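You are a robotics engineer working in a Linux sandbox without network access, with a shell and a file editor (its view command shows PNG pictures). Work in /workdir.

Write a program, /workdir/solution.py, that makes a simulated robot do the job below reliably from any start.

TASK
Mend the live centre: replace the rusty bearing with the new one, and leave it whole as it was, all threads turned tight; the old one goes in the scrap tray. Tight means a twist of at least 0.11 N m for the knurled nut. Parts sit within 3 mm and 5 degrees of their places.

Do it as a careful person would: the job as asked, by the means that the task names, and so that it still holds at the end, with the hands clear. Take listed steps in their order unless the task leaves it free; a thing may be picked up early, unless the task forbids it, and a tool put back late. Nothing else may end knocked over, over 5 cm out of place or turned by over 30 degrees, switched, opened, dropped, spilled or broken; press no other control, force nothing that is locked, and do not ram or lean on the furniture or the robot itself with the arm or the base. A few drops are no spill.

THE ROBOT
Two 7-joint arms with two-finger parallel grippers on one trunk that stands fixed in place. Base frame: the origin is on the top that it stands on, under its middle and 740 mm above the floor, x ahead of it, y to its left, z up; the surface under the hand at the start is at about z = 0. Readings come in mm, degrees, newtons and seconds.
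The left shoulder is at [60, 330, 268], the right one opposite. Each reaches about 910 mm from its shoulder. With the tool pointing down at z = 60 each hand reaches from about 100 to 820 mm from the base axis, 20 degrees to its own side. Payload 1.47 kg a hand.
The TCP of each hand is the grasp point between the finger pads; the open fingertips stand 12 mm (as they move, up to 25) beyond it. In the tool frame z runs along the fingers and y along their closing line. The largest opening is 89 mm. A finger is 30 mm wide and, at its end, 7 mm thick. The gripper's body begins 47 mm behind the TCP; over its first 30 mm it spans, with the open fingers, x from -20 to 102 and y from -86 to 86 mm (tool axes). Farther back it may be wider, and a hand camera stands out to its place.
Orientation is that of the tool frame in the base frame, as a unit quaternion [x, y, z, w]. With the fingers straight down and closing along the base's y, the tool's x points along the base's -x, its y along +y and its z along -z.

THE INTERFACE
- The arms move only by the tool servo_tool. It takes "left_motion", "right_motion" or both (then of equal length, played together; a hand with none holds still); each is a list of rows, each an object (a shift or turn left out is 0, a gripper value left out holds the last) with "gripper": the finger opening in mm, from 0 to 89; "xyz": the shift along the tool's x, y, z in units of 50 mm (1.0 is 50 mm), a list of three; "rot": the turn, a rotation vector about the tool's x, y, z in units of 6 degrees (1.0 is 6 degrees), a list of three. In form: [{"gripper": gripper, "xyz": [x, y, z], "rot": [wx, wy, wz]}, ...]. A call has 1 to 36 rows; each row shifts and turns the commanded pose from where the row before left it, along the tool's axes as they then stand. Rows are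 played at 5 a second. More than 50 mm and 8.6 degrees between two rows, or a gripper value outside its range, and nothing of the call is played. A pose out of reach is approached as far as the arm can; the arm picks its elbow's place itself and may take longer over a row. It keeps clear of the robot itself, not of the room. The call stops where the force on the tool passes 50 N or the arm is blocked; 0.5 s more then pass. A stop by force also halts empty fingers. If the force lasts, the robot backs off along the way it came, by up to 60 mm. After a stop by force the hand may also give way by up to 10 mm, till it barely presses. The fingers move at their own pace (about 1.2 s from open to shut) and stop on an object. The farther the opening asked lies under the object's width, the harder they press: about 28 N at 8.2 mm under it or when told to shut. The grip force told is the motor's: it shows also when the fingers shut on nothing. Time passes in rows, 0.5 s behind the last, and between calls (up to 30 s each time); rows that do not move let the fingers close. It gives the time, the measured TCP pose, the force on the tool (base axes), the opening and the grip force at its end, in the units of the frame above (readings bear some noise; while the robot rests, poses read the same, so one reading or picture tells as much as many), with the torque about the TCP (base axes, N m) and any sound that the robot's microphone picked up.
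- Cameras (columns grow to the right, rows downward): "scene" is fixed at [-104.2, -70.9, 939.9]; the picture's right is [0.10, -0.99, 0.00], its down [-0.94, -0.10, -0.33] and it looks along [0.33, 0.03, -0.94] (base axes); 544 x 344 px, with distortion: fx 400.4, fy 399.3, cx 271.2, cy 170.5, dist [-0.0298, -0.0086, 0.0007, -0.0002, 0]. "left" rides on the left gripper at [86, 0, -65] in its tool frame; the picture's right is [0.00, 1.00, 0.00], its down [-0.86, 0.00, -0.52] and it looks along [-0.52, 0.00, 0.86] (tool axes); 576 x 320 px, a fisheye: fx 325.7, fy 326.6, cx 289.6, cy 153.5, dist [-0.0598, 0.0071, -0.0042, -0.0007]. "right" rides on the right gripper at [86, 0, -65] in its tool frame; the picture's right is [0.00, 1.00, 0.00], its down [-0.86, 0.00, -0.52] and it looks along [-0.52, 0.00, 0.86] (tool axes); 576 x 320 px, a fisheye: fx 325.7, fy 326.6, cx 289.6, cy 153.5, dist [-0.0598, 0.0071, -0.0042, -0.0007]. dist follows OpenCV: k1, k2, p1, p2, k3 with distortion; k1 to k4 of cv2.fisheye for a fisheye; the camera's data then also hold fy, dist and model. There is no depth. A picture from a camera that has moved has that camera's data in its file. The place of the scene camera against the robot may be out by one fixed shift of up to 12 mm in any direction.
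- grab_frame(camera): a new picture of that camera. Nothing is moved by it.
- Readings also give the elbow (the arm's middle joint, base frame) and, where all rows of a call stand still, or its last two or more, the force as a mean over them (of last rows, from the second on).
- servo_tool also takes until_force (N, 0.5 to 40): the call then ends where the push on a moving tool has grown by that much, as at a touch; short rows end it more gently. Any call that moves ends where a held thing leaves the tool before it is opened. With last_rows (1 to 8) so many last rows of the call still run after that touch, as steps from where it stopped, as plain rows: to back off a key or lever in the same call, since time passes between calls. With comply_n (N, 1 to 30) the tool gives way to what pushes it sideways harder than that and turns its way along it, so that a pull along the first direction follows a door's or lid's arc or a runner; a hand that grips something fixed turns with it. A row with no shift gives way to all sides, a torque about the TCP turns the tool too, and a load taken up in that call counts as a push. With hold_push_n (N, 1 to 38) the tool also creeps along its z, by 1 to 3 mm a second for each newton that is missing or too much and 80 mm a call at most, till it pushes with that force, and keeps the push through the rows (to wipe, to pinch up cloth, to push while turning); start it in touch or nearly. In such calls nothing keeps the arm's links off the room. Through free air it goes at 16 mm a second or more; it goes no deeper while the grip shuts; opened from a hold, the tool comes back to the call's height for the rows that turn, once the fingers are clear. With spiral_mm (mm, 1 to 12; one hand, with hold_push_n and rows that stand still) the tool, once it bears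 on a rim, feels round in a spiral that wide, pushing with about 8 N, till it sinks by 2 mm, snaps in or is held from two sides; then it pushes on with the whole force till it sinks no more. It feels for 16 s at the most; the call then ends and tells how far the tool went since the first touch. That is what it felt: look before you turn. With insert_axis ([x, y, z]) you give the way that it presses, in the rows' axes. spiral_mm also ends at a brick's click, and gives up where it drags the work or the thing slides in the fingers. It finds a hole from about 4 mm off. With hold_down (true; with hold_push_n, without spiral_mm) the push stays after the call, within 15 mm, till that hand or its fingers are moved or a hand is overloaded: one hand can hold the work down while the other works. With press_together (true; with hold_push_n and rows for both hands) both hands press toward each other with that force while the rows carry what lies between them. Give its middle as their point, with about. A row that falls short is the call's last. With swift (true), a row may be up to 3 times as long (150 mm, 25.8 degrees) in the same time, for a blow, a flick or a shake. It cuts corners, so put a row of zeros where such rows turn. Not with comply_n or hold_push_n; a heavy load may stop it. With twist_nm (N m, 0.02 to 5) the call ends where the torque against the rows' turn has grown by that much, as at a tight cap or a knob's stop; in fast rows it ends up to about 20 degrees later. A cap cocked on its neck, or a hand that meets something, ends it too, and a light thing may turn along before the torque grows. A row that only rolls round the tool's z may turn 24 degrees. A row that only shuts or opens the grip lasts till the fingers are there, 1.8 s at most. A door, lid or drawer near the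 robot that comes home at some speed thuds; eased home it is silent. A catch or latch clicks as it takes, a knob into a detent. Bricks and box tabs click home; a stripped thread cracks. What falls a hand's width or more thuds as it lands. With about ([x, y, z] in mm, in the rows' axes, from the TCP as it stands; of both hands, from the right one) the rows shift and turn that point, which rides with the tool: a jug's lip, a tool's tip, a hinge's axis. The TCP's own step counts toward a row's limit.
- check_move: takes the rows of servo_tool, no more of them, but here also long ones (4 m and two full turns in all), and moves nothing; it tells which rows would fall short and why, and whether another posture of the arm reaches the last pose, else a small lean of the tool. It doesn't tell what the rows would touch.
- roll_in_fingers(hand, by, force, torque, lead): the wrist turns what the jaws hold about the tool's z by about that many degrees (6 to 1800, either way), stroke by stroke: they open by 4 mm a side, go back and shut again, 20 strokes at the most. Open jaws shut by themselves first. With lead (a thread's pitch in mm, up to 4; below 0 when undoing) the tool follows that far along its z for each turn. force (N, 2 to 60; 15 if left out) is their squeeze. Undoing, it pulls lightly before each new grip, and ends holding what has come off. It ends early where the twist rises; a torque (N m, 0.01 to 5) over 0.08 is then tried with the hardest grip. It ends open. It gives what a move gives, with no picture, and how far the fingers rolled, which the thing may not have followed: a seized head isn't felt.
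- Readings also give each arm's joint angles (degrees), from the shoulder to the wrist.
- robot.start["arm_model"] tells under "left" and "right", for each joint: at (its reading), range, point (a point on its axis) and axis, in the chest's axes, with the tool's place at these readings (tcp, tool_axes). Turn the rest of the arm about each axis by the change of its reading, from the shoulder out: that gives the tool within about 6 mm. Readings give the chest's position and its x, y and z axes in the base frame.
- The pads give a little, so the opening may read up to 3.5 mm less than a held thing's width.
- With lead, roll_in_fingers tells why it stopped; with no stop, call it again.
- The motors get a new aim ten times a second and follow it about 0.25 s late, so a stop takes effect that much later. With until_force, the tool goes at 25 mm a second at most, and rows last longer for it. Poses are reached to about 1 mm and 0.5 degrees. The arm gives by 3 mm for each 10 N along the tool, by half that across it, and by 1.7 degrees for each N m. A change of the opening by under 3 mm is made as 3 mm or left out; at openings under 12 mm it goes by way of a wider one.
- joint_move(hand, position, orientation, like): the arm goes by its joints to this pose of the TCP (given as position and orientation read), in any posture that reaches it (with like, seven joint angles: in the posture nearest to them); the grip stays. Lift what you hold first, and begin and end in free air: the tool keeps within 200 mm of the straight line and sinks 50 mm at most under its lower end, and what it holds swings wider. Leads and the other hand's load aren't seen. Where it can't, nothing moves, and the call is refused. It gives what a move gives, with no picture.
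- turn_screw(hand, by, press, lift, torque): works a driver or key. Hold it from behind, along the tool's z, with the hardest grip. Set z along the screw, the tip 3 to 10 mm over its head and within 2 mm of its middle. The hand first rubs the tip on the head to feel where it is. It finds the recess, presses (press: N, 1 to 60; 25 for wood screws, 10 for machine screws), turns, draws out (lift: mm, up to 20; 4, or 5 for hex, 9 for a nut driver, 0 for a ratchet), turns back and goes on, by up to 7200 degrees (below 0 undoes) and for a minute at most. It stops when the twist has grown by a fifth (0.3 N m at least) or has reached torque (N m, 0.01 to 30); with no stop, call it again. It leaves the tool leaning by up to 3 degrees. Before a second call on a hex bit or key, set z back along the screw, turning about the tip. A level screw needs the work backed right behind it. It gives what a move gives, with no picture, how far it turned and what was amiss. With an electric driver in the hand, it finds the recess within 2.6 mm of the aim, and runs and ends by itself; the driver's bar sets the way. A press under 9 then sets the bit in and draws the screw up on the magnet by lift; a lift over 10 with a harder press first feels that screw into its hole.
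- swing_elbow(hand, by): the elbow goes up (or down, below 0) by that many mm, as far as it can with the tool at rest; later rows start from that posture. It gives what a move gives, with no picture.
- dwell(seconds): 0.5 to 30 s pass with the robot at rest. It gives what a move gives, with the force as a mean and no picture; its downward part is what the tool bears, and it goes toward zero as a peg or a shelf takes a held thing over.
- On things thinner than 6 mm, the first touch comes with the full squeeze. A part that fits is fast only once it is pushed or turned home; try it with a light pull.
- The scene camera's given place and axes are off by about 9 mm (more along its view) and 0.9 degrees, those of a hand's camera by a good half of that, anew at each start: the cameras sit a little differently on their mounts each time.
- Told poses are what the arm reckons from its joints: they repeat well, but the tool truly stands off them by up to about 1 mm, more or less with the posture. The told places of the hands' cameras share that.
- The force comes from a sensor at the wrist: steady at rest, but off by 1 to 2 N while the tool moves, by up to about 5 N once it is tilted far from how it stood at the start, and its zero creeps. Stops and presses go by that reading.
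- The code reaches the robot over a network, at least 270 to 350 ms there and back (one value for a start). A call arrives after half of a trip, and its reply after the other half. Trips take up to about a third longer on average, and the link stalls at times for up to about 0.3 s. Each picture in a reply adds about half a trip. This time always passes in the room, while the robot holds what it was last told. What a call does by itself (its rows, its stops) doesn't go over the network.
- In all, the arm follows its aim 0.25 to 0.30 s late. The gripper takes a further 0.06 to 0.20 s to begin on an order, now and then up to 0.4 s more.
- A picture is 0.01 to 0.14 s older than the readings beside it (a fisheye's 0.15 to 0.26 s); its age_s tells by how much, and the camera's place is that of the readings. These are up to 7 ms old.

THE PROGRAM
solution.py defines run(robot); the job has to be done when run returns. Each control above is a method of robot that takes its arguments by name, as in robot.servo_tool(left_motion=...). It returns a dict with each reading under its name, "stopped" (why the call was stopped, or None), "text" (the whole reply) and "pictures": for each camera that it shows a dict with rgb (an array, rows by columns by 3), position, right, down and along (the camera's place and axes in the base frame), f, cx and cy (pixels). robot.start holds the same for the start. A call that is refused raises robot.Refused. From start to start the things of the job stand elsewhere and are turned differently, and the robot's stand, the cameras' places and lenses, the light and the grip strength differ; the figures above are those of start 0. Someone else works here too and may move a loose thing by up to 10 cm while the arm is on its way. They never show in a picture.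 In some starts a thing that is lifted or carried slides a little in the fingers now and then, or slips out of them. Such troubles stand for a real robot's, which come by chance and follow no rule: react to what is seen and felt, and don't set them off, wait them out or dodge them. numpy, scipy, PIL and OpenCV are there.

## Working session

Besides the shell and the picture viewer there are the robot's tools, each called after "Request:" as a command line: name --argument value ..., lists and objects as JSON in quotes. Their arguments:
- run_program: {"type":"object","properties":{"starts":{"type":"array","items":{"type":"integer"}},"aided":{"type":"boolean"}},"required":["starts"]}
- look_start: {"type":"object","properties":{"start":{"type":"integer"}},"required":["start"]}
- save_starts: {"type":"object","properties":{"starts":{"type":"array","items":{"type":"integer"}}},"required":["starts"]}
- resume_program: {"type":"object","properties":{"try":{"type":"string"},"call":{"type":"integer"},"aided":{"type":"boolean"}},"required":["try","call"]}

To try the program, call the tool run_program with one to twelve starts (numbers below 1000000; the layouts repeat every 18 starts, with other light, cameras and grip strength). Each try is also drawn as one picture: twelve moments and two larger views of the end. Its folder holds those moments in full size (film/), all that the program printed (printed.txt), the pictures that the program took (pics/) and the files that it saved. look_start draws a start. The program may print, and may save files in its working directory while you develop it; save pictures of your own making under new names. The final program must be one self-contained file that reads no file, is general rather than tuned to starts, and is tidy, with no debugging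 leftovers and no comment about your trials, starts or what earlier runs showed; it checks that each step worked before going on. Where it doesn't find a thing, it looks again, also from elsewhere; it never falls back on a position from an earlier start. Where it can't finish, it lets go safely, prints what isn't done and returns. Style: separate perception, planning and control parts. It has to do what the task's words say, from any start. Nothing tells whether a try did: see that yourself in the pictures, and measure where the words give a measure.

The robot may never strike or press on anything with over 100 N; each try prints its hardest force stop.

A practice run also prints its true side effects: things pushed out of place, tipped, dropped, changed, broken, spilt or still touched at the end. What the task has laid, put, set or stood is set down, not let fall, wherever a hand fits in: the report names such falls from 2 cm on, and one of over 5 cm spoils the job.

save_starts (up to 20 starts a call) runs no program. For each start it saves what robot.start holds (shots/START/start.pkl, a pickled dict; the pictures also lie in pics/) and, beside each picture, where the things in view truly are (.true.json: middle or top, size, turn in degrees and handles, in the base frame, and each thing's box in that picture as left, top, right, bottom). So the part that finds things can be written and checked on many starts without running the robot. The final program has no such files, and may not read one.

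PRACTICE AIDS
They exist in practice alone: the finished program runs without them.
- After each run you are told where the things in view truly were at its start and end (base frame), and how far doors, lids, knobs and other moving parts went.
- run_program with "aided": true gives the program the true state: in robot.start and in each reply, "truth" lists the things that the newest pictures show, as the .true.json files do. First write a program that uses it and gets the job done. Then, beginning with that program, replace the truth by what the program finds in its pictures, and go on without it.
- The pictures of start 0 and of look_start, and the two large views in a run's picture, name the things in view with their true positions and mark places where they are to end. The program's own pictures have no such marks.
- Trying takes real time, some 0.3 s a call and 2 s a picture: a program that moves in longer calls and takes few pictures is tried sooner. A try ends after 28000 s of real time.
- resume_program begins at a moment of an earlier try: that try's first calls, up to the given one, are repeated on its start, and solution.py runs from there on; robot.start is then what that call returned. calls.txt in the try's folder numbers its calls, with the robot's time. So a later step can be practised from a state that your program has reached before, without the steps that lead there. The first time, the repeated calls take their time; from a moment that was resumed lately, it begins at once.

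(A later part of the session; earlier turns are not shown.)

View /workdir/runs/040_start49/film.png

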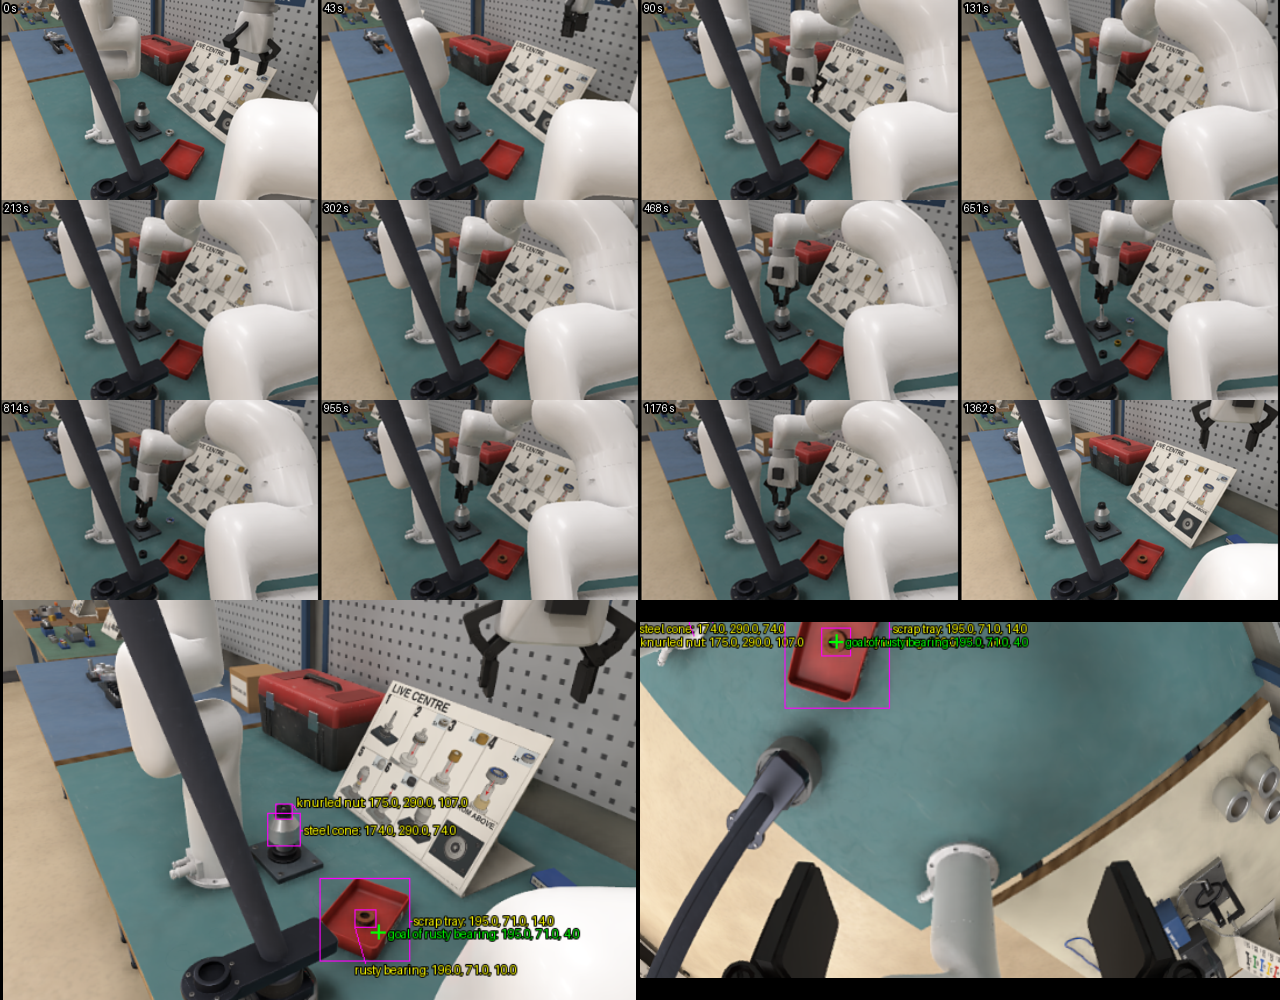

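```bash
cd /workdir; sed -n 60,260p src/a_model.py; sed -n 1,254p src/b_perception.py
```

```text
@dataclass(frozen=True)
class Place:
    """Where a round part is: its middle and the direction of its axis."""
    middle: np.ndarray
    axis: np.ndarray

    @property
    def tilt(self):
        return math.degrees(math.acos(np.clip(self.axis[2], -1, 1)))


def least_rise(colour):
    """How far up a face must point to show this colour: bare steel mirrors the mat unless it faces the lights."""
    return {None: 2.0, 'steel': 0.6}.get(colour, -2.0)


@dataclass(frozen=True)
class Outline:
    """Points on the sharp rims of a body, each with its tangent and the normals of the two faces
    that meet there. A point is 'sure' to show while one of them is in view and shows its colour."""
    points: np.ndarray
    tangents: np.ndarray
    normals: np.ndarray
    least_rises: np.ndarray

    @staticmethod
    def of_profile(profile, count=24):
        """From the corners (radius, height, colour of the next face) of a turned body, top first."""
        radial = direction(np.arange(count) * 360 / count)
        faces = [(unit((a[1] - b[1]) * radial + (b[0] - a[0]) * UP), least_rise(a[2]))
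                 for a, b in zip(profile, profile[1:])]
        rims = []
        for index, (radius, height, _) in enumerate(profile):
            meeting = faces[max(index - 1, 0)], faces[min(index, len(faces) - 1)]
            rims.append(Outline(radius * radial + height * UP, np.cross(UP, radial),
                                np.stack([face[0] for face in meeting], 1),
                                np.tile([face[1] for face in meeting], (count, 1))))
        return Outline.join([rim for rim, corner in zip(rims, profile) if corner[0] > 0])

    @staticmethod
    def join(outlines):
        return Outline(*(np.concatenate(arrays) for arrays in
                         zip(*((o.points, o.tangents, o.normals, o.least_rises) for o in outlines))))

    def moved(self, shift, axes=np.eye(3)):
        return Outline(self.points @ axes.T + shift, self.tangents @ axes.T, self.normals @ axes.T, self.least_rises)

    def only(self, keep):
        return Outline(self.points[keep], self.tangents[keep], self.normals[keep], self.least_rises[keep])


class Part:
    """A round part of the live centre. Its own frame lies in its middle, z along its axis."""

    def __init__(self, name, width, seat, colour, profile, tips=2.0, symmetric=True, one_way=False):
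        self.name, self.width, self.seat, self.colour = name, width, seat, colour
        self.tips = tips            # how far above its underside the fingertips end
        self.symmetric = symmetric  # it looks the same from both ends
        self.one_way = one_way      # it fits only the right way up
        self.radius = width / 2
        self.height = profile[0][1]
        self.profile = [(radius, height - self.height / 2, face) for radius, height, face in profile]
        self.outline = Outline.of_profile(self.profile)
        radial, share = direction(np.arange(27) * 360 / 27), np.tile([[0.25], [0.5], [0.75]], (9, 1))
        self.skin = [((a[0] + share * (b[0] - a[0])) * radial + (a[1] + share * (b[1] - a[1])) * UP,
                      unit((a[1] - b[1]) * radial + (b[0] - a[0]) * UP), a[2])
                     for a, b in zip(self.profile, self.profile[1:]) if a[2]]  # points, normals and colour of each face

    def depth(self, axis):
        """How far its lowest point lies under its middle when its axis points this way."""
        side = math.sqrt(max(0.0, 1 - axis[2] ** 2))
        return max(radius * side - height * axis[2] for radius, height, _ in self.profile)

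    def oriented(self, place, last):
        """Where looks don't tell its ends apart, it is taken to point the way nearest to how it last did."""
        turned = self.symmetric and self.one_way and place.axis @ last.axis < 0
        return Place(place.middle, -place.axis) if turned else place

    def seated(self, spindle):
        return Place(at_height(spindle, self.seat + self.height / 2), UP)


def ring_profile(bore, radius, height, colour):
    return [(bore, height, colour), (radius, height, colour), (radius, 0, colour), (bore, 0, None)]


NEW = Part('new bearing', 32, 50, 'steel', ring_profile(7.8, 15.8, 12, 'steel'))
RUSTY = Part('rusty bearing', 32, 50, 'rust', ring_profile(7.8, 15.7, 12, 'rust'))
SLEEVE = Part('brass sleeve', 24, 62, 'brass', ring_profile(7.8, 11.9, 14, 'brass'))
SEALED = Part('sealed bearing', 35, 76, 'blue',
              [(7.5, 11, None), (10.2, 11, 'blue'), (15, 11, None), (17.5, 11, 'steel'),
               (17.5, 0, None), (15, 0, 'blue'), (10.2, 0, None), (7.5, 0, None)])
CONE = Part('steel cone', 57, 51, 'steel',
            [(7.8, 47, 'steel'), (17.6, 47, 'steel'), (28.5, 27.7, 'steel'), (28.5, 0, 'steel'), (18, 0, None)],
            tips=4.0, symmetric=False, one_way=True)
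NUT = Part('knurled nut', 27, 99, 'black', ring_profile(5.8, 13.1, 16, 'black'), tips=2.5, one_way=True)

# The fixed stand: plate, bolts, flange, collar and shaft. Solids are (radius, bottom, top).
PLATE_SIZE, PLATE_TOP = (124, 96), 10
BOLTS, BOLT_RADIUS, BOLT_TOP = (50, 36), 5.5, 14
FLANGE_RADIUS, COLLAR_RADIUS = 32, 22
STAND_SOLIDS = [(FLANGE_RADIUS, 10, 14), (COLLAR_RADIUS, 14, 50), (7.5, 50, 98), (5, 98, 111.5)]
SHOULDER_TOP, TIP_TOP = 98, 111.5
THREAD_PITCH, THREAD_LENGTH = 1.5, 10
TRAY_SIZE, TRAY_FLOOR, TRAY_TOP = (140, 100), 4, 28

FULL_OPENING = 89
COLUMN_RADIUS = 68  # the robot keeps this far from the axis of its columns
TRUNK = np.zeros(3)  # the foot of the middle one
FINGER_HALF_WIDTH = 15
CAMERA_OFFSET = 86


def finger_reach(opening):
    """How far the fingertips stand beyond the TCP: the fingers ride on swinging links."""
    return math.sqrt(55 ** 2 - (35.465 - (FULL_OPENING - opening) / 2) ** 2) - 30.04


def tool_axes(heading, lean=0.0):
    """Axes of a hand that points down with its camera toward `heading`. It leans about its closing
    line, the camera's side rising for a lean above zero."""
    level = direction(np.asarray(heading, float))
    cos, sin = (f(np.radians(lean))[..., None] for f in (np.cos, np.sin))
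    x, z = cos * level + sin * UP, sin * level - cos * UP
    return np.stack([x, np.cross(z, x), z], -1)


@dataclass(frozen=True)
class Pose:
    """A pose of the hand with its closing line level."""
    tcp: np.ndarray
    heading: float
    lean: float = 0.0

    @property
    def axes(self):
        return tool_axes(self.heading, self.lean)

    def shifted(self, shift):
        return replace(self, tcp=self.tcp + shift)

    def at_height(self, height):
        return replace(self, tcp=at_height(self.tcp, height))

    def is_like(self, other):
        return (abs(wrap(self.heading - other.heading)) <= 15 and abs(self.lean - other.lean) <= 8
                and np.linalg.norm(self.tcp - other.tcp) <= 45)


@dataclass(frozen=True)
class Hold:
    """A part in the fingers. `place` is where it is in the tool frame, `sight` where the camera sees it."""
    part: Part
    place: Place
    sight: Place = None

    @property
    def by_faces(self):
        """Whether the fingers press on its two faces instead of across its width."""
        return abs(self.place.axis[1]) > 0.7

    @property
    def width(self):
        return self.part.height if self.by_faces else self.part.width

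    @property
    def upright_lean(self):
        """The lean of the hand at which the part stands upright; zero where no lean does that."""
        return 0.0 if self.by_faces else math.degrees(math.atan2(self.place.axis[0], -self.place.axis[2]))

    def pose_for(self, middle, heading, lean):
        """The pose of the hand that puts the middle of the part at the given point."""
        return Pose(middle - tool_axes(heading, lean) @ self.place.middle, heading, lean)


@dataclass(frozen=True)
class Rectangle:
    middle: np.ndarray
    angle: float
    size: tuple

    @property
    def sides(self):
        """For each side the compass angle that it faces, its distance from the middle and its length."""
        return [(self.angle + 90.0 * k, self.size[k % 2] / 2, self.size[1 - k % 2]) for k in range(4)]

    def distance(self, points):
        """Level distance from its border, below zero inside."""
        offset = np.asarray(points)[..., :2] - self.middle[:2]
        sides = direction(np.array([self.angle, self.angle + 90.0]))[:, :2]
        excess = np.abs(offset @ sides.T) - np.array(self.size) / 2
        return np.linalg.norm(np.maximum(excess, 0), axis=-1) + np.minimum(excess.max(-1), 0)


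# ======================================================================================
# Perception: pictures of the hand cameras in, places of things out
# ======================================================================================

def ramp(value, zero, one):
    return np.clip((value - zero) / (one - zero), 0, 1)


class Camera:
    """What is learnt about one hand camera: the colour of the mat in it, and how it sits on its
    mount (a shift and a turn in its own axes)."""

    def __init__(self):
        self.mat_colour = np.array([-0.32, 0.01, 4.7])
        self.mount = np.zeros(6)

    @property
    def calibrated(self):
        return self.mount.any()


class View:
    """One fisheye picture with its colour classes and edges."""

    def __init__(self, picture, camera, tcp, axes, opening, hold=None):
        self.camera, self.tcp, self.axes = camera, tcp, axes
        self.told_place = np.array(picture['position'], float)
        self.told_axes = Rotation.from_matrix(np.array([picture[k] for k in ('right', 'down', 'along')]).T).as_matrix()
        self.focal = np.array([picture['f'], picture['fy']])
        self.centre = np.array([picture['cx'], picture['cy']])
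        self.distortion = np.array(picture['dist'], float)
        rgb = np.asarray(picture['rgb'], np.float32)
        logs = np.log(cv2.GaussianBlur(rgb, (0, 0), 0.8) + 4)
        self.lightness, self.colours = logs[..., 1].copy(), self._classify(logs)
        self.tones = cv2.GaussianBlur(np.sqrt(rgb / 255 + 0.01), (0, 0), 0.6)
        across, along = (cv2.Sobel(self.tones, cv2.CV_32F, *order) / 8 for order in ((1, 0), (0, 1)))
        tensor = np.dstack([(a * b).sum(-1) for a, b in ((across, across), (across, along), (along, along))])
        self.edge_tensor = cv2.GaussianBlur(tensor, (0, 0), 0.7)
        self.everywhere = np.pad(np.ones(np.subtract(rgb.shape[:2], 6), np.float32), 3)
        self.beyond_hand = self.everywhere * self._not_hand(opening, hold)

    def _classify(self, logs):
        """Colour classes from 0 to 1. The mat gives the white balance and the brightness."""
        tints = np.dstack([logs[..., 0] - logs[..., 1], logs[..., 2] - logs[..., 1], logs[..., 1]])
        teal = (np.abs(tints - self.camera.mat_colour) < (0.16, 0.16, 0.9)).all(-1)
        if teal.mean() > 0.1:
            self.camera.mat_colour = np.median(tints[teal], 0)
        red, blue, light = np.moveaxis(tints - self.camera.mat_colour + (-0.32, 0.01, 0), -1, 0).astype(np.float32)
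        neutral = ramp(red, -0.22, -0.14) * ramp(red, 0.3, 0.2) * ramp(np.abs(blue), 0.3, 0.2)
        very_dark = ramp(light, -1.1, -1.35) * ramp(red, 0.3, 0.2)
        return {
            'mat': ramp(np.abs(red + 0.32), 0.14, 0.1) * ramp(np.abs(blue - 0.01), 0.09, 0.06) * ramp(light, -1.2, -1),
            'red': ramp(red, 0.5, 0.7) * ramp(blue, -0.35, -0.2),
            'rust': ramp(red + 0.35 * blue, 0.1, 0.25) * ramp(blue, -0.2, -0.35),
            'brass': ramp(red + 0.35 * blue, 0.25, 0.1) * ramp(blue, -0.3, -0.5),
            'blue': ramp(blue, 0.15, 0.3) * ramp(red, 0.15, 0),
            'steel': neutral * ramp(light, -0.6, -0.3),
            'grey': neutral * ramp(light, 0.3, 0.1),
            'black': cv2.medianBlur(np.maximum(neutral * ramp(light, 0.15, 0), very_dark), 5),
        }

    def _not_hand(self, opening, hold):
        """Zero where the fingers, or what they hold, hide the room."""
        tip, inner = finger_reach(opening) + 3, opening / 2 - 3
        bodies = [[(x, side * (inner + y), z) for x in (-19, 19) for y, z in ((0, tip), (14, tip), (0, -30), (45, -30))]
                  for side in (-1, 1)]
        if hold:
            bodies.append(1.15 * hold.part.outline.points @ axes_along(hold.place.axis).T + hold.place.middle)
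        mask = np.ones(self.tones.shape[:2], np.uint8)
        for body in bodies:
            pixels = self.project(np.array(body, float) @ self.axes.T + self.tcp)
            cv2.fillConvexPoly(mask, cv2.convexHull(np.round(pixels).astype(np.int32)), 0)
        return mask

    def pose(self, mount=None):
        mount = self.camera.mount if mount is None else mount
        return self.told_place + self.told_axes @ mount[:3], self.told_axes @ turn_matrix(mount[3:])

    @property
    def eye(self):
        return self.pose()[0]

    def project(self, points, mount=None):
        eye, axes = self.pose(mount)
        local = (points - eye) @ axes
        off_axis = np.hypot(local[..., 0], local[..., 1]) + 1e-9
        angle = np.minimum(np.arctan2(off_axis, local[..., 2]), 1.4)
        bent = angle * np.polyval([*self.distortion[::-1], 1], angle ** 2)
        return local[..., :2] * (bent / off_axis)[..., None] * self.focal + self.centre

    def on_level(self, pixels, height):
        """Where the rays through these pixels meet the level at this height."""
        eye, axes = self.pose()
        bent = (pixels - self.centre) / self.focal
        size = angle = np.linalg.norm(bent, axis=-1, keepdims=True)
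        for _ in range(6):
            angle = size / np.polyval([*self.distortion[::-1], 1], angle ** 2)
        rays = np.concatenate([unit(bent) * np.sin(angle), np.cos(angle)], -1) @ axes.T
        return eye + rays * (height - eye[2]) / np.minimum(rays[..., 2:], -1e-3)

    def pixels_per_mm(self, point):
        return self.focal[0] / np.linalg.norm(point - self.eye, axis=-1)

    @staticmethod
    def sample(image, pixels, interpolation=cv2.INTER_LINEAR):
        """The values of an image at an array of pixels of any shape; zero outside."""
        flat = pixels.reshape(-1, 2).astype(np.float32)
        block = np.pad(flat, ((0, 1024 - len(flat) % 1024), (0, 0))).reshape(-1, 1024, 2)
        values = cv2.remap(image, block, None, interpolation)
        return values.reshape(-1, *image.shape[2:])[:len(flat)].reshape(pixels.shape[:-1] + image.shape[2:])

    def trace(self, outline, shifts=np.zeros(3), held=False):
        """Pixels and pixel normals of an outline, which of its points are in view and which are sure."""
        points = outline.points + shifts[..., None, :]
        pixels = self.project(points)
        tangents = unit(self.project(points + 0.1 * outline.tangents) - pixels)
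        facing = np.einsum('...mk,mfk->...mf', unit(self.eye - points), outline.normals) > 0.12
        shown = self.sample(self.everywhere if held else self.beyond_hand, pixels) > 0.99
        telling = held | (outline.normals[..., 2] > outline.least_rises)
        return pixels, tangents[..., ::-1] * (1, -1), shown & facing.any(-1), shown & (facing & telling).any(-1)

    def edge_strength(self, pixels, normals):
        """From 0 to 1: how clearly an edge with these normals runs through these pixels."""
        xx, xy, yy = np.moveaxis(self.sample(self.edge_tensor, pixels), -1, 0)
        across = xx * normals[..., 0] ** 2 + 2 * xy * normals[..., 0] * normals[..., 1] + yy * normals[..., 1] ** 2
        excess = np.maximum(np.sqrt(np.abs(across)) - np.sqrt(np.abs(xx + yy - across)), 0)
        return excess / (excess + 0.025)

    def nearest_edges(self, pixels, normals, span):
        """For each pixel the offset along its normal to the best edge within the span, and a weight."""
        offsets = np.arange(-span - 1, span + 1.01, 0.5)
        tones = self.sample(self.tones, pixels[:, None] + offsets[:, None] * normals[:, None], cv2.INTER_CUBIC)
        slope, offsets = np.linalg.norm(tones[:, 2:] - tones[:, :-2], axis=-1), offsets[2:-2]
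        before, middle, after = slope[:, :-2], slope[:, 1:-1], slope[:, 2:]
        peaks = middle * ((middle >= after) & (middle > before))
        best = np.arange(len(pixels)), np.argmax(peaks * np.exp(-1.1 * (offsets / span) ** 2), 1)
        bend = np.minimum(before[best] - 2 * middle[best] + after[best], -1e-9)
        fraction = np.clip((before[best] - after[best]) / (4 * bend), -0.25, 0.25)
        return offsets[best[1]] + fraction, ramp(peaks[best], 0.008, 0.03)


# ---- fitting outlines to edges --------------------------------------------------------

def grid(*ranges):
    """All combinations of the values in the ranges, one to a row."""
    return np.stack(np.meshgrid(*ranges, indexing='ij'), -1).reshape(-1, len(ranges)).astype(float)


def around(span, step):
    count = round(span / step)
    return np.arange(-count, count + 1) * step


def outline_scores(view, outline, shifts, held=False):
    """How well the outline lies on edges, for each of many shifts."""
    pixels, normals, shown, sure = view.trace(outline, shifts, held)
    weights = 0.25 * shown + 0.75 * sure
    return (weights * view.edge_strength(pixels, normals)).sum(-1) / (weights.sum(-1) + 4)


def fit_edges(layout, start, expected, spread, spans=(3, 2, 1.5, 1.5), held=False):
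    """Fit parameters so that outlines lie on the edges of pictures.

    layout(parameters) gives a list of (view, outline, mount or None); `expected` and `spread` are
    the prior. Returns the parameters and the share of the sure points that found an edge."""
    def misses(parameters):
        return np.concatenate([((view.project(outline.points, mount) - edge) * normal).sum(-1)
                               for (view, outline, mount), (edge, normal, _, _) in zip(layout(parameters), matches)])

    parameters, spread = np.array(start, float), np.array(spread, float)
    view, outline, _ = layout(parameters)[0]
    blur = 0.4 + 0.25 * view.pixels_per_mm(outline.points.mean(0))  # the rims are rounded
    for span in spans:
        matches = []
        for view, outline, mount in layout(parameters):
            _, normals, shown, sure = view.trace(outline, held=held)
            pixels = view.project(outline.points, mount)
            offsets, weights = view.nearest_edges(pixels, normals, max(span, 2.2 * blur))
            matches.append((pixels + offsets[:, None] * normals, normals, weights * (0.5 * shown + 0.5 * sure), sure))
        weights, sure = (np.concatenate([match[k] for match in matches]) for k in (2, 3))
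        miss = misses(parameters)
        slopes = np.stack([(misses(parameters + step) - miss) / 0.02 for step in 0.02 * np.eye(len(parameters))], 1)
        for scale in (span, span / 2, span / 4):
            trust = weights / (1 + (miss / max(scale, 0.7 * blur)) ** 2)
            step = np.linalg.solve(slopes.T @ (slopes * trust[:, None]) + np.diag(spread ** -2),
                                   (expected - parameters) / spread ** 2 - slopes.T @ (trust * miss))
            parameters, miss = parameters + step, miss + slopes @ step
    return parameters, float((weights * ramp(np.abs(miss), 2 * blur, blur))[sure].sum() / (sure.sum() + 2))


# ---- the stand and the stack on it ----------------------------------------------------

@dataclass(frozen=True)
class Stand:
    """The place of the spindle's axis and the turn of its plate."""
    middle: np.ndarray
    angle: float

    @property
    def plate(self):
        return Rectangle(self.middle, self.angle, PLATE_SIZE)

    def hides(self, stack, eye, points):
        """Whether the stand, or a part on it, lies between the eye and each point."""
        heights = np.arange(PLATE_TOP + 0.5, 120, 1.0)
        radii = np.zeros_like(heights)
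        for radius, bottom, top in STAND_SOLIDS:
            radii = np.maximum(radii, radius * ((heights > bottom) & (heights < top)))
        for part in stack:
            wall = np.array([corner[:2] for corner in part.profile if corner[0] > 0.5 * part.radius][::-1])
            own = heights - part.seat - part.height / 2
            radii = np.maximum(radii, np.interp(own, wall[:, 1], wall[:, 0]) * (np.abs(own) < part.height / 2))
        share = (heights - points[:, 2:]) / (eye[2] - points[:, 2:])
        rays = points[:, None] + share[..., None] * (eye - points)[:, None]
        return ((heights > points[:, 2:] + 0.4) & (level_distance(rays, self.middle) < radii - 0.3)).any(1)

    def outline(self, stack, eye):
        """What shows of the stand and its stack from this eye, about the foot of the spindle."""
        def disc(radius, top, count):
            return Outline.of_profile([(0, top, 'any'), (radius, top, None)], count)

        turn = turn_matrix(UP * self.angle)
        pieces = [disc(BOLT_RADIUS, BOLT_TOP, 12).moved(turn @ (x * BOLTS[0], y * BOLTS[1], 0))
                  for x in (-1, 1) for y in (-1, 1)]
        pieces += [disc(radius, top, 24) for radius, _, top in STAND_SOLIDS[:2]]
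        pieces += [part.outline.moved(part.seated(np.zeros(2)).middle) for part in stack]
        whole = Outline.join(pieces)
        return whole.only(~self.hides(stack, eye, whole.points + at_height(self.middle, 0)))


def align_stand(view, stand, stack, span):
    """Find the stand near the given one in one picture. Returns it with the quality of the fit;
    the height of its middle tells how far the picture's heights are out."""
    step = 1.6 / view.pixels_per_mm(at_height(stand.middle, 50))
    coarse = grid(around(span, step), around(span, step), around(0.6 * span, 14)), [0]
    fine = grid(*[around(2 * step, step)] * 2, around(span / 2, 2 * step)), around(min(span, 12), 1.5)
    for shifts, turns in (coarse, fine):
        trials = [replace(stand, angle=stand.angle + turn) for turn in turns]
        scores = np.array([outline_scores(view, trial.outline(stack, view.eye), stand.middle + shifts)
                           for trial in trials])
        turn, shift = np.unravel_index(np.argmax(scores), scores.shape)
        stand = Stand(stand.middle + shifts[shift], trials[turn].angle)
    outline, start = stand.outline(stack, view.eye), np.r_[stand.middle, 0]
    found, quality = fit_edges(lambda p: [(view, outline.moved(p[:3], turn_matrix(UP * p[3])), None)],
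                               start, start * (1, 1, 0, 1), (span, span, span / 2, span / 2))
    return Stand(found[:3], stand.angle + found[3]), quality


def calibrate(camera, sightings, stack):
    """Fit the camera's mount and the stand together, from (view, stand as that view shows it) pairs."""
    stand = Stand(at_height(np.mean([seen.middle for _, seen in sightings], 0), 0),
                  float(np.median([seen.angle for _, seen in sightings])))
```

```bash
cd /workdir; sed -n 398,600p src/b_perception.py; cat src/d_control.py
```

```text
# ---- loose parts ----------------------------------------------------------------------

RESTING_SPREAD, LEANING_SPREAD = (5, 5, 0.5, 0.1, 0.1, 10), (5, 5, 2, 15, 15, 15)


def colour_scores(view, part, middles, axes):
    """How much of the part's skin shows its colour, for each of many middles."""
    total, weight = np.zeros(middles.shape[:-1]), 0.5
    for points, normals, colour in part.skin:
        telling = normals @ axes[2] > least_rise(colour)
        if telling.any():
            points = middles[..., None, :] + points[telling] @ axes.T
            pixels = view.project(points)
            facing = (unit(view.eye - points) * (normals[telling] @ axes.T)).sum(-1)
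            weights = ramp(facing, 0.15, 0.4) * view.sample(view.beyond_hand, pixels)
            total = total + (weights * view.sample(view.colours[colour], pixels)).sum(-1)
            weight = weight + weights.sum(-1)
    return total / weight


def silhouette(view, part, middles, axes):
    """Pixels all round the part's silhouette and the outward normals there, for each of many middles."""
    centres, outward = view.project(middles)[..., None, :], direction(np.arange(20) * 18.0)[:, :2]
    support = ((view.project(middles[..., None, :] + part.outline.points[::2] @ axes.T) - centres) @ outward.T).max(-2)
    reach = support[..., None, :] / np.maximum(outward @ outward.T, 1e-3)
    return centres + reach.min(-1, keepdims=True) * outward, outward[reach.argmin(-1)]


def surround_scores(view, part, middles, axes, scene):
    """For each of many middles: how much bare floor shows round the part, and how much of its silhouette
    stands out against that floor; what is hidden counts half. On the dark plate, anything of another colour
    or lighter than the part's rim passes for floor."""
    rim, normals = silhouette(view, part, middles, axes)
    step = normals * (1 + 0.9 * view.pixels_per_mm(middles))[..., None, None]
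    inner, outer, ring = rim - step, rim + step, rim + 3 * step
    on_mat, on_plate = view.on_level(ring, 0), view.on_level(ring, PLATE_TOP)
    lighter = ramp(view.sample(view.lightness, ring) - view.sample(view.lightness, inner), 0.05, 0.25)
    own, mat, red = (view.sample(view.colours[name], ring) for name in (part.colour, 'mat', 'red'))
    floor = np.where(scene.stand.plate.distance(on_plate) < 3, np.maximum(1 - own, lighter), np.maximum(mat, red))
    difference = view.sample(view.tones, outer) - view.sample(view.tones, inner)
    contrast = ramp(np.linalg.norm(difference, axis=-1), 0.03, 0.11)
    covered = (scene.to_clutter(on_mat) < 4) | (level_distance(on_plate, scene.stand.middle) < FLANGE_RADIUS + 3)
    excused = np.abs(scene.tray.distance(on_mat) - 8) < 12  # in the tray's shade, or on another part
    for other, place in scene.loose.items():
        excused |= (other is not part) & (level_distance(on_plate, place.middle) < other.radius + 4)
    floor, shown = np.maximum(floor, 0.85 * excused), view.sample(view.beyond_hand, ring)
    return [(shown * np.maximum(score, 0.5 * covered) + 0.5 * (1 - shown)).mean(-1)
            for score in (floor, floor * contrast)]


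def rough_places(views, part, trials, count, held=False, scene=None):
    """The best few of many trial places, given as (middles, axis) pairs, no two of them alike."""
    def mean(score, *arguments):
        return np.mean([score(view, *arguments) for view in views], 0)

    ranked = []
    for middles, axis in trials:
        axes = axes_along(axis)
        scores = np.ones(len(middles)) if held else mean(colour_scores, part, middles, axes)
        keep = np.argsort(-scores)[:min(4000, (scores > 0.3).sum())]
        if len(keep):
            middles, scores = middles[keep], scores[keep]
            scores *= mean(outline_scores, part.outline.moved(np.zeros(3), axes), middles, held)
            if scene:
                scores *= mean(surround_scores, part, middles, axes, scene).prod(0) ** 1.5
            ranked += [(scores[i], Place(middles[i], axis)) for i in np.argsort(-scores)[:200]]
    chosen = []
    for _, place in sorted(ranked, key=lambda entry: -entry[0]):
        if all(np.linalg.norm(place.middle - other.middle) > 4 or place.axis @ other.axis < 0.9 for other in chosen):
            chosen.append(place)
            if len(chosen) == count:
                break
    return chosen


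def fit_place(views, part, start, spread, stand, expected=None, frame=np.eye(3), held=False):
    """Fit a part's place to the edges in the pictures. `spread` is how far it may be from the expected
    place: along the axes of `frame`, then about them. Returns the place and its share of edges found."""
    expected = expected or start
    base = axes_along(start.axis)
    points = part.outline.moved(start.middle, base).points
    outlines = [part.outline.only(~stand.hides([], view.eye, points)) for view in views]

    def placed(p):
        return start.middle + frame @ p[:3], turn_matrix(frame @ p[3:]) @ base

    def layout(p):
        return [(view, outline.moved(*placed(p)), None) for view, outline in zip(views, outlines)]

    prior = np.r_[(expected.middle - start.middle) @ frame, np.degrees(np.cross(start.axis, expected.axis)) @ frame]
    found, edges = fit_edges(layout, np.zeros(6), prior, spread, held=held)
    middle, axes = placed(found)
    return Place(middle, axes[:, 2]), edges


def fit_lying(views, part, start, scene):
    """Fit a loose part. The quality, up to 1, asks for its colour, its edges and bare floor round it."""
    leaning = abs(wrap(4 * start.tilt)) > 8
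    place, edges = fit_place(views, part, start, LEANING_SPREAD if leaning else RESTING_SPREAD, scene.stand)
    axes = axes_along(place.axis)
    points = part.outline.moved(place.middle, axes).points
    stand_radii = np.where(points[:, 2] < 12.5, FLANGE_RADIUS, COLLAR_RADIUS)
    if (level_distance(points, scene.stand.middle) < stand_radii - 2.5).any():
        return place, 0.0
    colour = np.mean([colour_scores(view, part, place.middle, axes) for view in views])
    floor = np.mean([surround_scores(view, part, place.middle, axes, scene)[0] for view in views])
    quality = ramp(colour, 0.25, 0.65) * (ramp(edges, 0.1, 0.9) + ramp(floor, 0.55, 0.97)) / 2
    return place, float(quality - 0.04 * leaning)


def best_of(fits):
    return max(fits, key=lambda fit: fit[1], default=(None, 0.0))


def resting_axes(part):
    """The ways a part can lie other than upright: leaning on something, on its side or upside down."""
    axes = []
    for tilt in (25, 55, 90) if part.symmetric else (20, 90, 120):
        angles = np.arange(0.0, 180 if tilt == 90 and part.symmetric else 360, 30 if tilt < 40 else 18)
        axes += [math.cos(math.radians(tilt)) * UP + math.sin(math.radians(tilt)) * side for side in direction(angles)]
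    return axes + ([] if part.symmetric else [-UP])


def find_lying(views, part, scene, axes=(UP,), near=np.zeros(2), within=math.inf, apart_from=()):
    """Look for a loose part that lies with one of these axes, near a point and apart from others.
    The first picture suggests places, and all of them judge these."""
    view, colours = views[0], [part.colour] if len(axes) == 1 else [colour for _, _, colour in part.skin]
    colour = cv2.blur(np.max([view.colours[name] for name in colours], 0) * view.beyond_hand, (3, 3))
    reach = 2 * round(part.radius * view.pixels_per_mm(at_height(view.tcp, 0))) + 1
    rows, columns = np.nonzero(cv2.dilate(colour, np.ones((reach, reach), np.uint8))[::2, ::2] > 0.5)
    trials = []
    for floor in (0, TRAY_FLOOR, PLATE_TOP) if len(rows) else ():
        pixels = 2.0 * np.c_[columns, rows]
        points = view.on_level(pixels, floor + part.height / 2)
        keep = (scene.may_lie(part, points, floor) & (level_distance(points, near) < within)
                & (level_distance(points, view.eye) < 1.8 * view.eye[2]))
        for point in apart_from:
            keep &= level_distance(points, point) > 25
        pixels = pixels[keep][~scene.stand.hides(scene.stack, view.eye, points[keep])]
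        trials += [(view.on_level(pixels, floor + part.depth(axis)), axis) for axis in axes if len(pixels)]
    starts = rough_places(views, part, trials, 3 if len(axes) == 1 else 8, scene=scene)
    return best_of(fit_lying(views, part, start, scene) for start in starts)


def find_on_shaft(view, part, stand):
    """Look for a part anywhere along the spindle, or else hanging askew on its thin end."""
    def fit(start, spread):
        found, edges = fit_place([view], part, start, spread, stand)
        return found, edges * float(ramp(colour_scores(view, part, found.middle, axes_along(found.axis)), 0.15, 0.5))

    def best(trials, spread):
        return best_of(fit(start, spread) for start in rough_places([view], part, trials, 3))

    foot = at_height(stand.middle, part.height / 2)
    middles = foot + grid(around(1, 1), around(1, 1), np.arange(part.seat, TIP_TOP + 1, 0.8))
    place, quality = best([(middles, UP)], (0.3, 0.3, 3, 1, 1, 0.1))
    if quality < 0.6 and part is not NUT:
        play = around(3, 1) * max(1, part.height / 12)
        middles = foot + grid(np.unique(np.r_[play, play / 2]), np.unique(np.r_[play, play / 2]),
                              np.arange(SHOULDER_TOP - 0.6 * part.height, SHOULDER_TOP + 3, 1.4))
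        axes = [unit(UP + slope * side) for slope in (0.22, 0.45) for side in direction(np.arange(0.0, 360, 30))]
        askew, askew_quality = best([(middles, axis) for axis in axes], (1.5, 1.5, 2, 6, 6, 0.1))
        if askew_quality > max(quality + 0.2, 0.5):
            return askew, askew_quality
    return place, quality


def sight_in_hand(view, hold, stand, shifts, turns, spread):
    """The best fit of the held part, in the tool frame, among shifts and turns from where it was last seen."""
    last = hold.sight or hold.place
    expected = Place(view.tcp + view.axes @ last.middle, view.axes @ last.axis)
    middles = expected.middle + shifts @ view.axes.T
    trials = [(middles, turn_matrix(view.axes[:, 1] * turn) @ expected.axis) for turn in turns]
    fits = [fit_place([view], hold.part, start, spread, stand, expected, view.axes, held=True)
            for start in [expected] + rough_places([view], hold.part, trials, 2, held=True)]
    place, quality = fits[0] if fits[0][1] > best_of(fits)[1] - 0.05 else best_of(fits)
    return Place((place.middle - view.tcp) @ view.axes, place.axis @ view.axes), quality


def learn_hold(view, hold, stand):
    """Note how a part that has just been grasped looks, while it still rests where it lay."""
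    shifts = grid(around(2.5, 0.5), around(1.5, 0.5), [0])
    sight, _ = sight_in_hand(view, hold, stand, shifts, [0], (2, 1, 0.02, 0.02, 1, 0.02))
    return replace(hold, sight=sight)


def find_in_hand(view, hold, stand):
    """Measure how far the held part has slid, or turned about the closing line, since it was last seen."""
    slides, turns = np.arange(-4, 16, 0.7), around(21, 7)
    straight, any_way = grid([0], [0], slides), grid(around(8, 0.8), [0], slides)
    sight, quality = sight_in_hand(view, hold, stand, straight, turns, (0.02, 0.3, 3, 0.02, 1, 0.02))
    other, other_quality = sight_in_hand(view, hold, stand, any_way, turns, (3, 0.3, 3, 0.02, 5, 0.02))
    if other_quality > quality + 0.2:
        sight, quality = other, other_quality
    last = hold.sight or hold.place
    shift, turn = (sight.middle - last.middle) * (1, 0, 1), np.degrees(np.cross(last.axis, sight.axis)) * (0, 1, 0)
    if np.linalg.norm(shift) < 0.8 and abs(turn[1]) < 3:
        return hold, quality
    axis = turn_matrix(turn) @ hold.place.axis if abs(turn[1]) >= 3 else hold.place.axis
    return Hold(hold.part, Place(hold.place.middle + shift, axis), sight), quality


# ======================================================================================
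# Control: moving one arm and feeling with it
# ======================================================================================

class Setback(Exception):
    """A step didn't work, but may be tried again."""


class Stopped(Setback):
    """A move in what seemed free air ended early."""


class Slipped(Setback):
    """The held part left the fingers."""


class Arm:
    """One arm. It keeps track of the commanded pose, since the robot takes relative rows only."""
    SIDE_STIFFNESS = 6.5  # N per mm
    STILL = [{}, {}]

    def __init__(self, robot, name):
        self.robot, self.name = robot, name
        self.linkage, self.camera = Linkage(robot.start, name), Camera()
        self.hold = None
        self.parked = False
        self._read(robot.start)
        self._aim = self.tcp, self.axes

    def _read(self, reply):
        self.tcp, self.force, self.torque, self.joints, self.opening = (
            np.array(reply[f'{self.name}_{key}'], float) for key in
            ('position', 'contact_force', 'ft_torque', 'joint angles', 'opening'))
        self.axes = Rotation.from_quat(reply[f'{self.name}_orientation']).as_matrix()

    @property
    def pose(self):
        return Pose(self.tcp, float(bearing_of(self.axes[:, 0])), math.degrees(math.asin(self.axes[2, 0])))

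    @property
    def aimed(self):
        """The commanded pose; under load it differs from the measured one."""
        tcp, axes = self._aim
        return Pose(tcp, float(bearing_of(axes[:, 0])), math.degrees(math.asin(axes[2, 0])))

    @property
    def winding(self):
        """To which side the wrist is wound: 1 for anticlockwise seen from above, else -1."""
        return 1 if self.linkage.inward * self.joints[6] < 0 else -1

    @property
    def bent_back(self):
        """Whether the wrist has gone over to its other side, where it has little range."""
        return self.joints[5] < 0 or abs(self.joints[4]) > 110

    @property
    def held_place(self):
        return Place(self.tcp + self.axes @ self.hold.place.middle, self.axes @ self.hold.place.axis)

    @property
    def held_bottom(self):
        return self.held_place.middle[2] - self.hold.part.depth(self.held_place.axis)

    def look(self):
        picture = self.robot.grab_frame(camera=self.name)['pictures'][self.name]
        return View(picture, self.camera, self.tcp, self.axes, float(self.opening), self.hold)

    # ---- rows

    def _rows(self, poses, step, turn_step=8.4):
        """Rows that lead from the commanded pose through the poses in steps of at most this size."""
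        (tcp, axes), rows = self._aim, []
        for pose in poses:
            shift, turn = pose.tcp - tcp, Rotation.from_matrix(axes.T @ pose.axes).as_rotvec(degrees=True)
            count = max(1, math.ceil(np.linalg.norm(shift) / step - 1e-6), math.ceil(np.linalg.norm(turn) / turn_step))
            for _ in range(count):
                rows.append({'xyz': (shift @ axes / count / 50).tolist(), 'rot': (turn / count / 6).tolist()})
                axes = axes @ turn_matrix(turn / count)
            tcp = pose.tcp
        return rows

    def play(self, rows, **options):
        """Play rows and tell whether they were stopped. Raises Slipped if the held part is gone."""
        for first in range(0, len(rows), 36):
            reply = self.robot.servo_tool(**{f'{self.name}_motion': rows[first:first + 36]}, **options)
            self._read(reply)
            tcp, axes = self._aim
            for row in rows[first:first + 36]:
                tcp = tcp + axes @ (50 * np.array(row.get('xyz', (0, 0, 0))))
                axes = axes @ turn_matrix(6 * np.array(row.get('rot', (0, 0, 0))))
            lost_track = reply['stopped'] or np.linalg.norm(tcp - self.tcp) > 12
            self._aim = (self.tcp, self.axes) if lost_track else (tcp, axes)
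            if self.hold and ('left the tool' in (reply['stopped'] or '') or self.opening < self.hold.width - 7):
                raise Slipped(f'the {self.hold.part.name} slipped out of the fingers')
            if lost_track:
                return True
        return False

    def _resync(self, share):
        """In free air the measured pose scatters about the commanded one: let the record follow it."""
        tcp, axes = self._aim
        turn = Rotation.from_matrix(axes.T @ self.axes).as_rotvec(degrees=True)
        self._aim = tcp + share * (self.tcp - tcp), axes @ turn_matrix(share * turn)

    # ---- moves in free air

    def can_pass(self, poses):
        """Ask the robot whether it can go through these poses."""
        reply = self.robot.check_move(**{f'{self.name}_motion': self._rows(poses, 1000, 90)[:36]})
        return not any('short' in key for key in reply)

    def follow(self, legs):
        """Go along the legs (lists of poses) with a halt between them; gently when something is held."""
        rows, (start, aim) = [], (self._aim, self._aim)
        for leg in legs:
            if len(leg) > 1 or np.linalg.norm(leg[0].tcp - aim[0]) > 1 or leg is legs[-1]:
                rows += self._rows(leg, 20 if self.hold else 35) + [{}]
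                self._aim = aim = leg[-1].tcp, leg[-1].axes
        self._aim = start
        stopped, goal = self.play(rows + [{}]), legs[-1][-1]
        if stopped or np.linalg.norm(self.tcp - goal.tcp) > 6 or np.trace(self.axes.T @ goal.axes) < 2.995:
            self._resync(1)
            raise Stopped(f'the {self.name} hand did not get where it was sent')
        self._resync(0.5)

    def move(self, pose):
        self.follow([[pose]])

    def settle(self, pose, tolerance=0.45):
        """Go to a pose nearby and correct the last fraction of a millimetre."""
        for _ in range(4):
            self.move(pose)
            if level_distance(self.tcp, pose.tcp) < tolerance:
                break

    def assume(self, posture):
        """Go by the joints to a posture, in stages so short that the hand keeps to its arc."""
        start = self.joints
        count = max(1, math.ceil(max(np.abs(posture - start)[:6].max(), abs((posture - start)[[0, 2]].sum())) / 50))
        for joints in np.linspace(start, posture, count + 1)[1:]:
            tcp, axes = self.linkage.forward(joints)
            try:
                reply = self.robot.joint_move(hand=self.name, position=tcp.tolist(), like=joints.tolist(),
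                                              orientation=Rotation.from_matrix(axes).as_quat().tolist())
            except self.robot.Refused:
                return
            self._read(reply)
            self._resync(1)
            if reply['stopped']:
                raise Stopped(f'the {self.name} arm met something')

    # ---- moves in touch

    def feel(self, poses, step, **options):
        """Go through the poses where a touch is expected; tells whether the move was stopped."""
        return self.play(self._rows(poses, step) + self.STILL, **options)

    def lower(self, distance, step=1.0, force=3.0):
        """Go straight down, or up for a distance below zero, till a touch; tells whether there was one."""
        goal = self.aimed.shifted(-distance * UP)
        stopped = self.feel([goal], step, until_force=force)
        if (self.tcp[2] - goal.tcp[2]) * np.sign(distance) > 2.2:  # a touch in the last row is not told as a stop
            self._resync(1)
            return True
        return stopped

    def yield_sideways(self, zero):
        """Give way to a level force that has built up since the force read `zero`; returns the shift."""
        shift = (self.force - zero) * (1, 1, 0) / self.SIDE_STIFFNESS
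        if np.linalg.norm(shift) < 0.35:
            return np.zeros(3)
        self.feel([self.aimed.shifted(shift)], 1.0)
        return shift

    # ---- fingers

    def open(self, opening):
        self.hold = None
        if abs(self.opening - opening) > 2:
            self.play([{'gripper': float(opening)}, {}])

    def shut_on(self, hold):
        """Shut the fingers with their full squeeze, and check by the opening that they have the part."""
        self.play([{'gripper': max(0.0, hold.width - 14.0)}] + self.STILL)
        if not -4.5 < self.opening - hold.width < 1.5:
            found = float(self.opening)
            self.open(approach_opening(hold.part))
            raise Setback(f'the fingers shut to {found:.0f} mm, not on the {hold.part.name}')
        self.hold = hold
```

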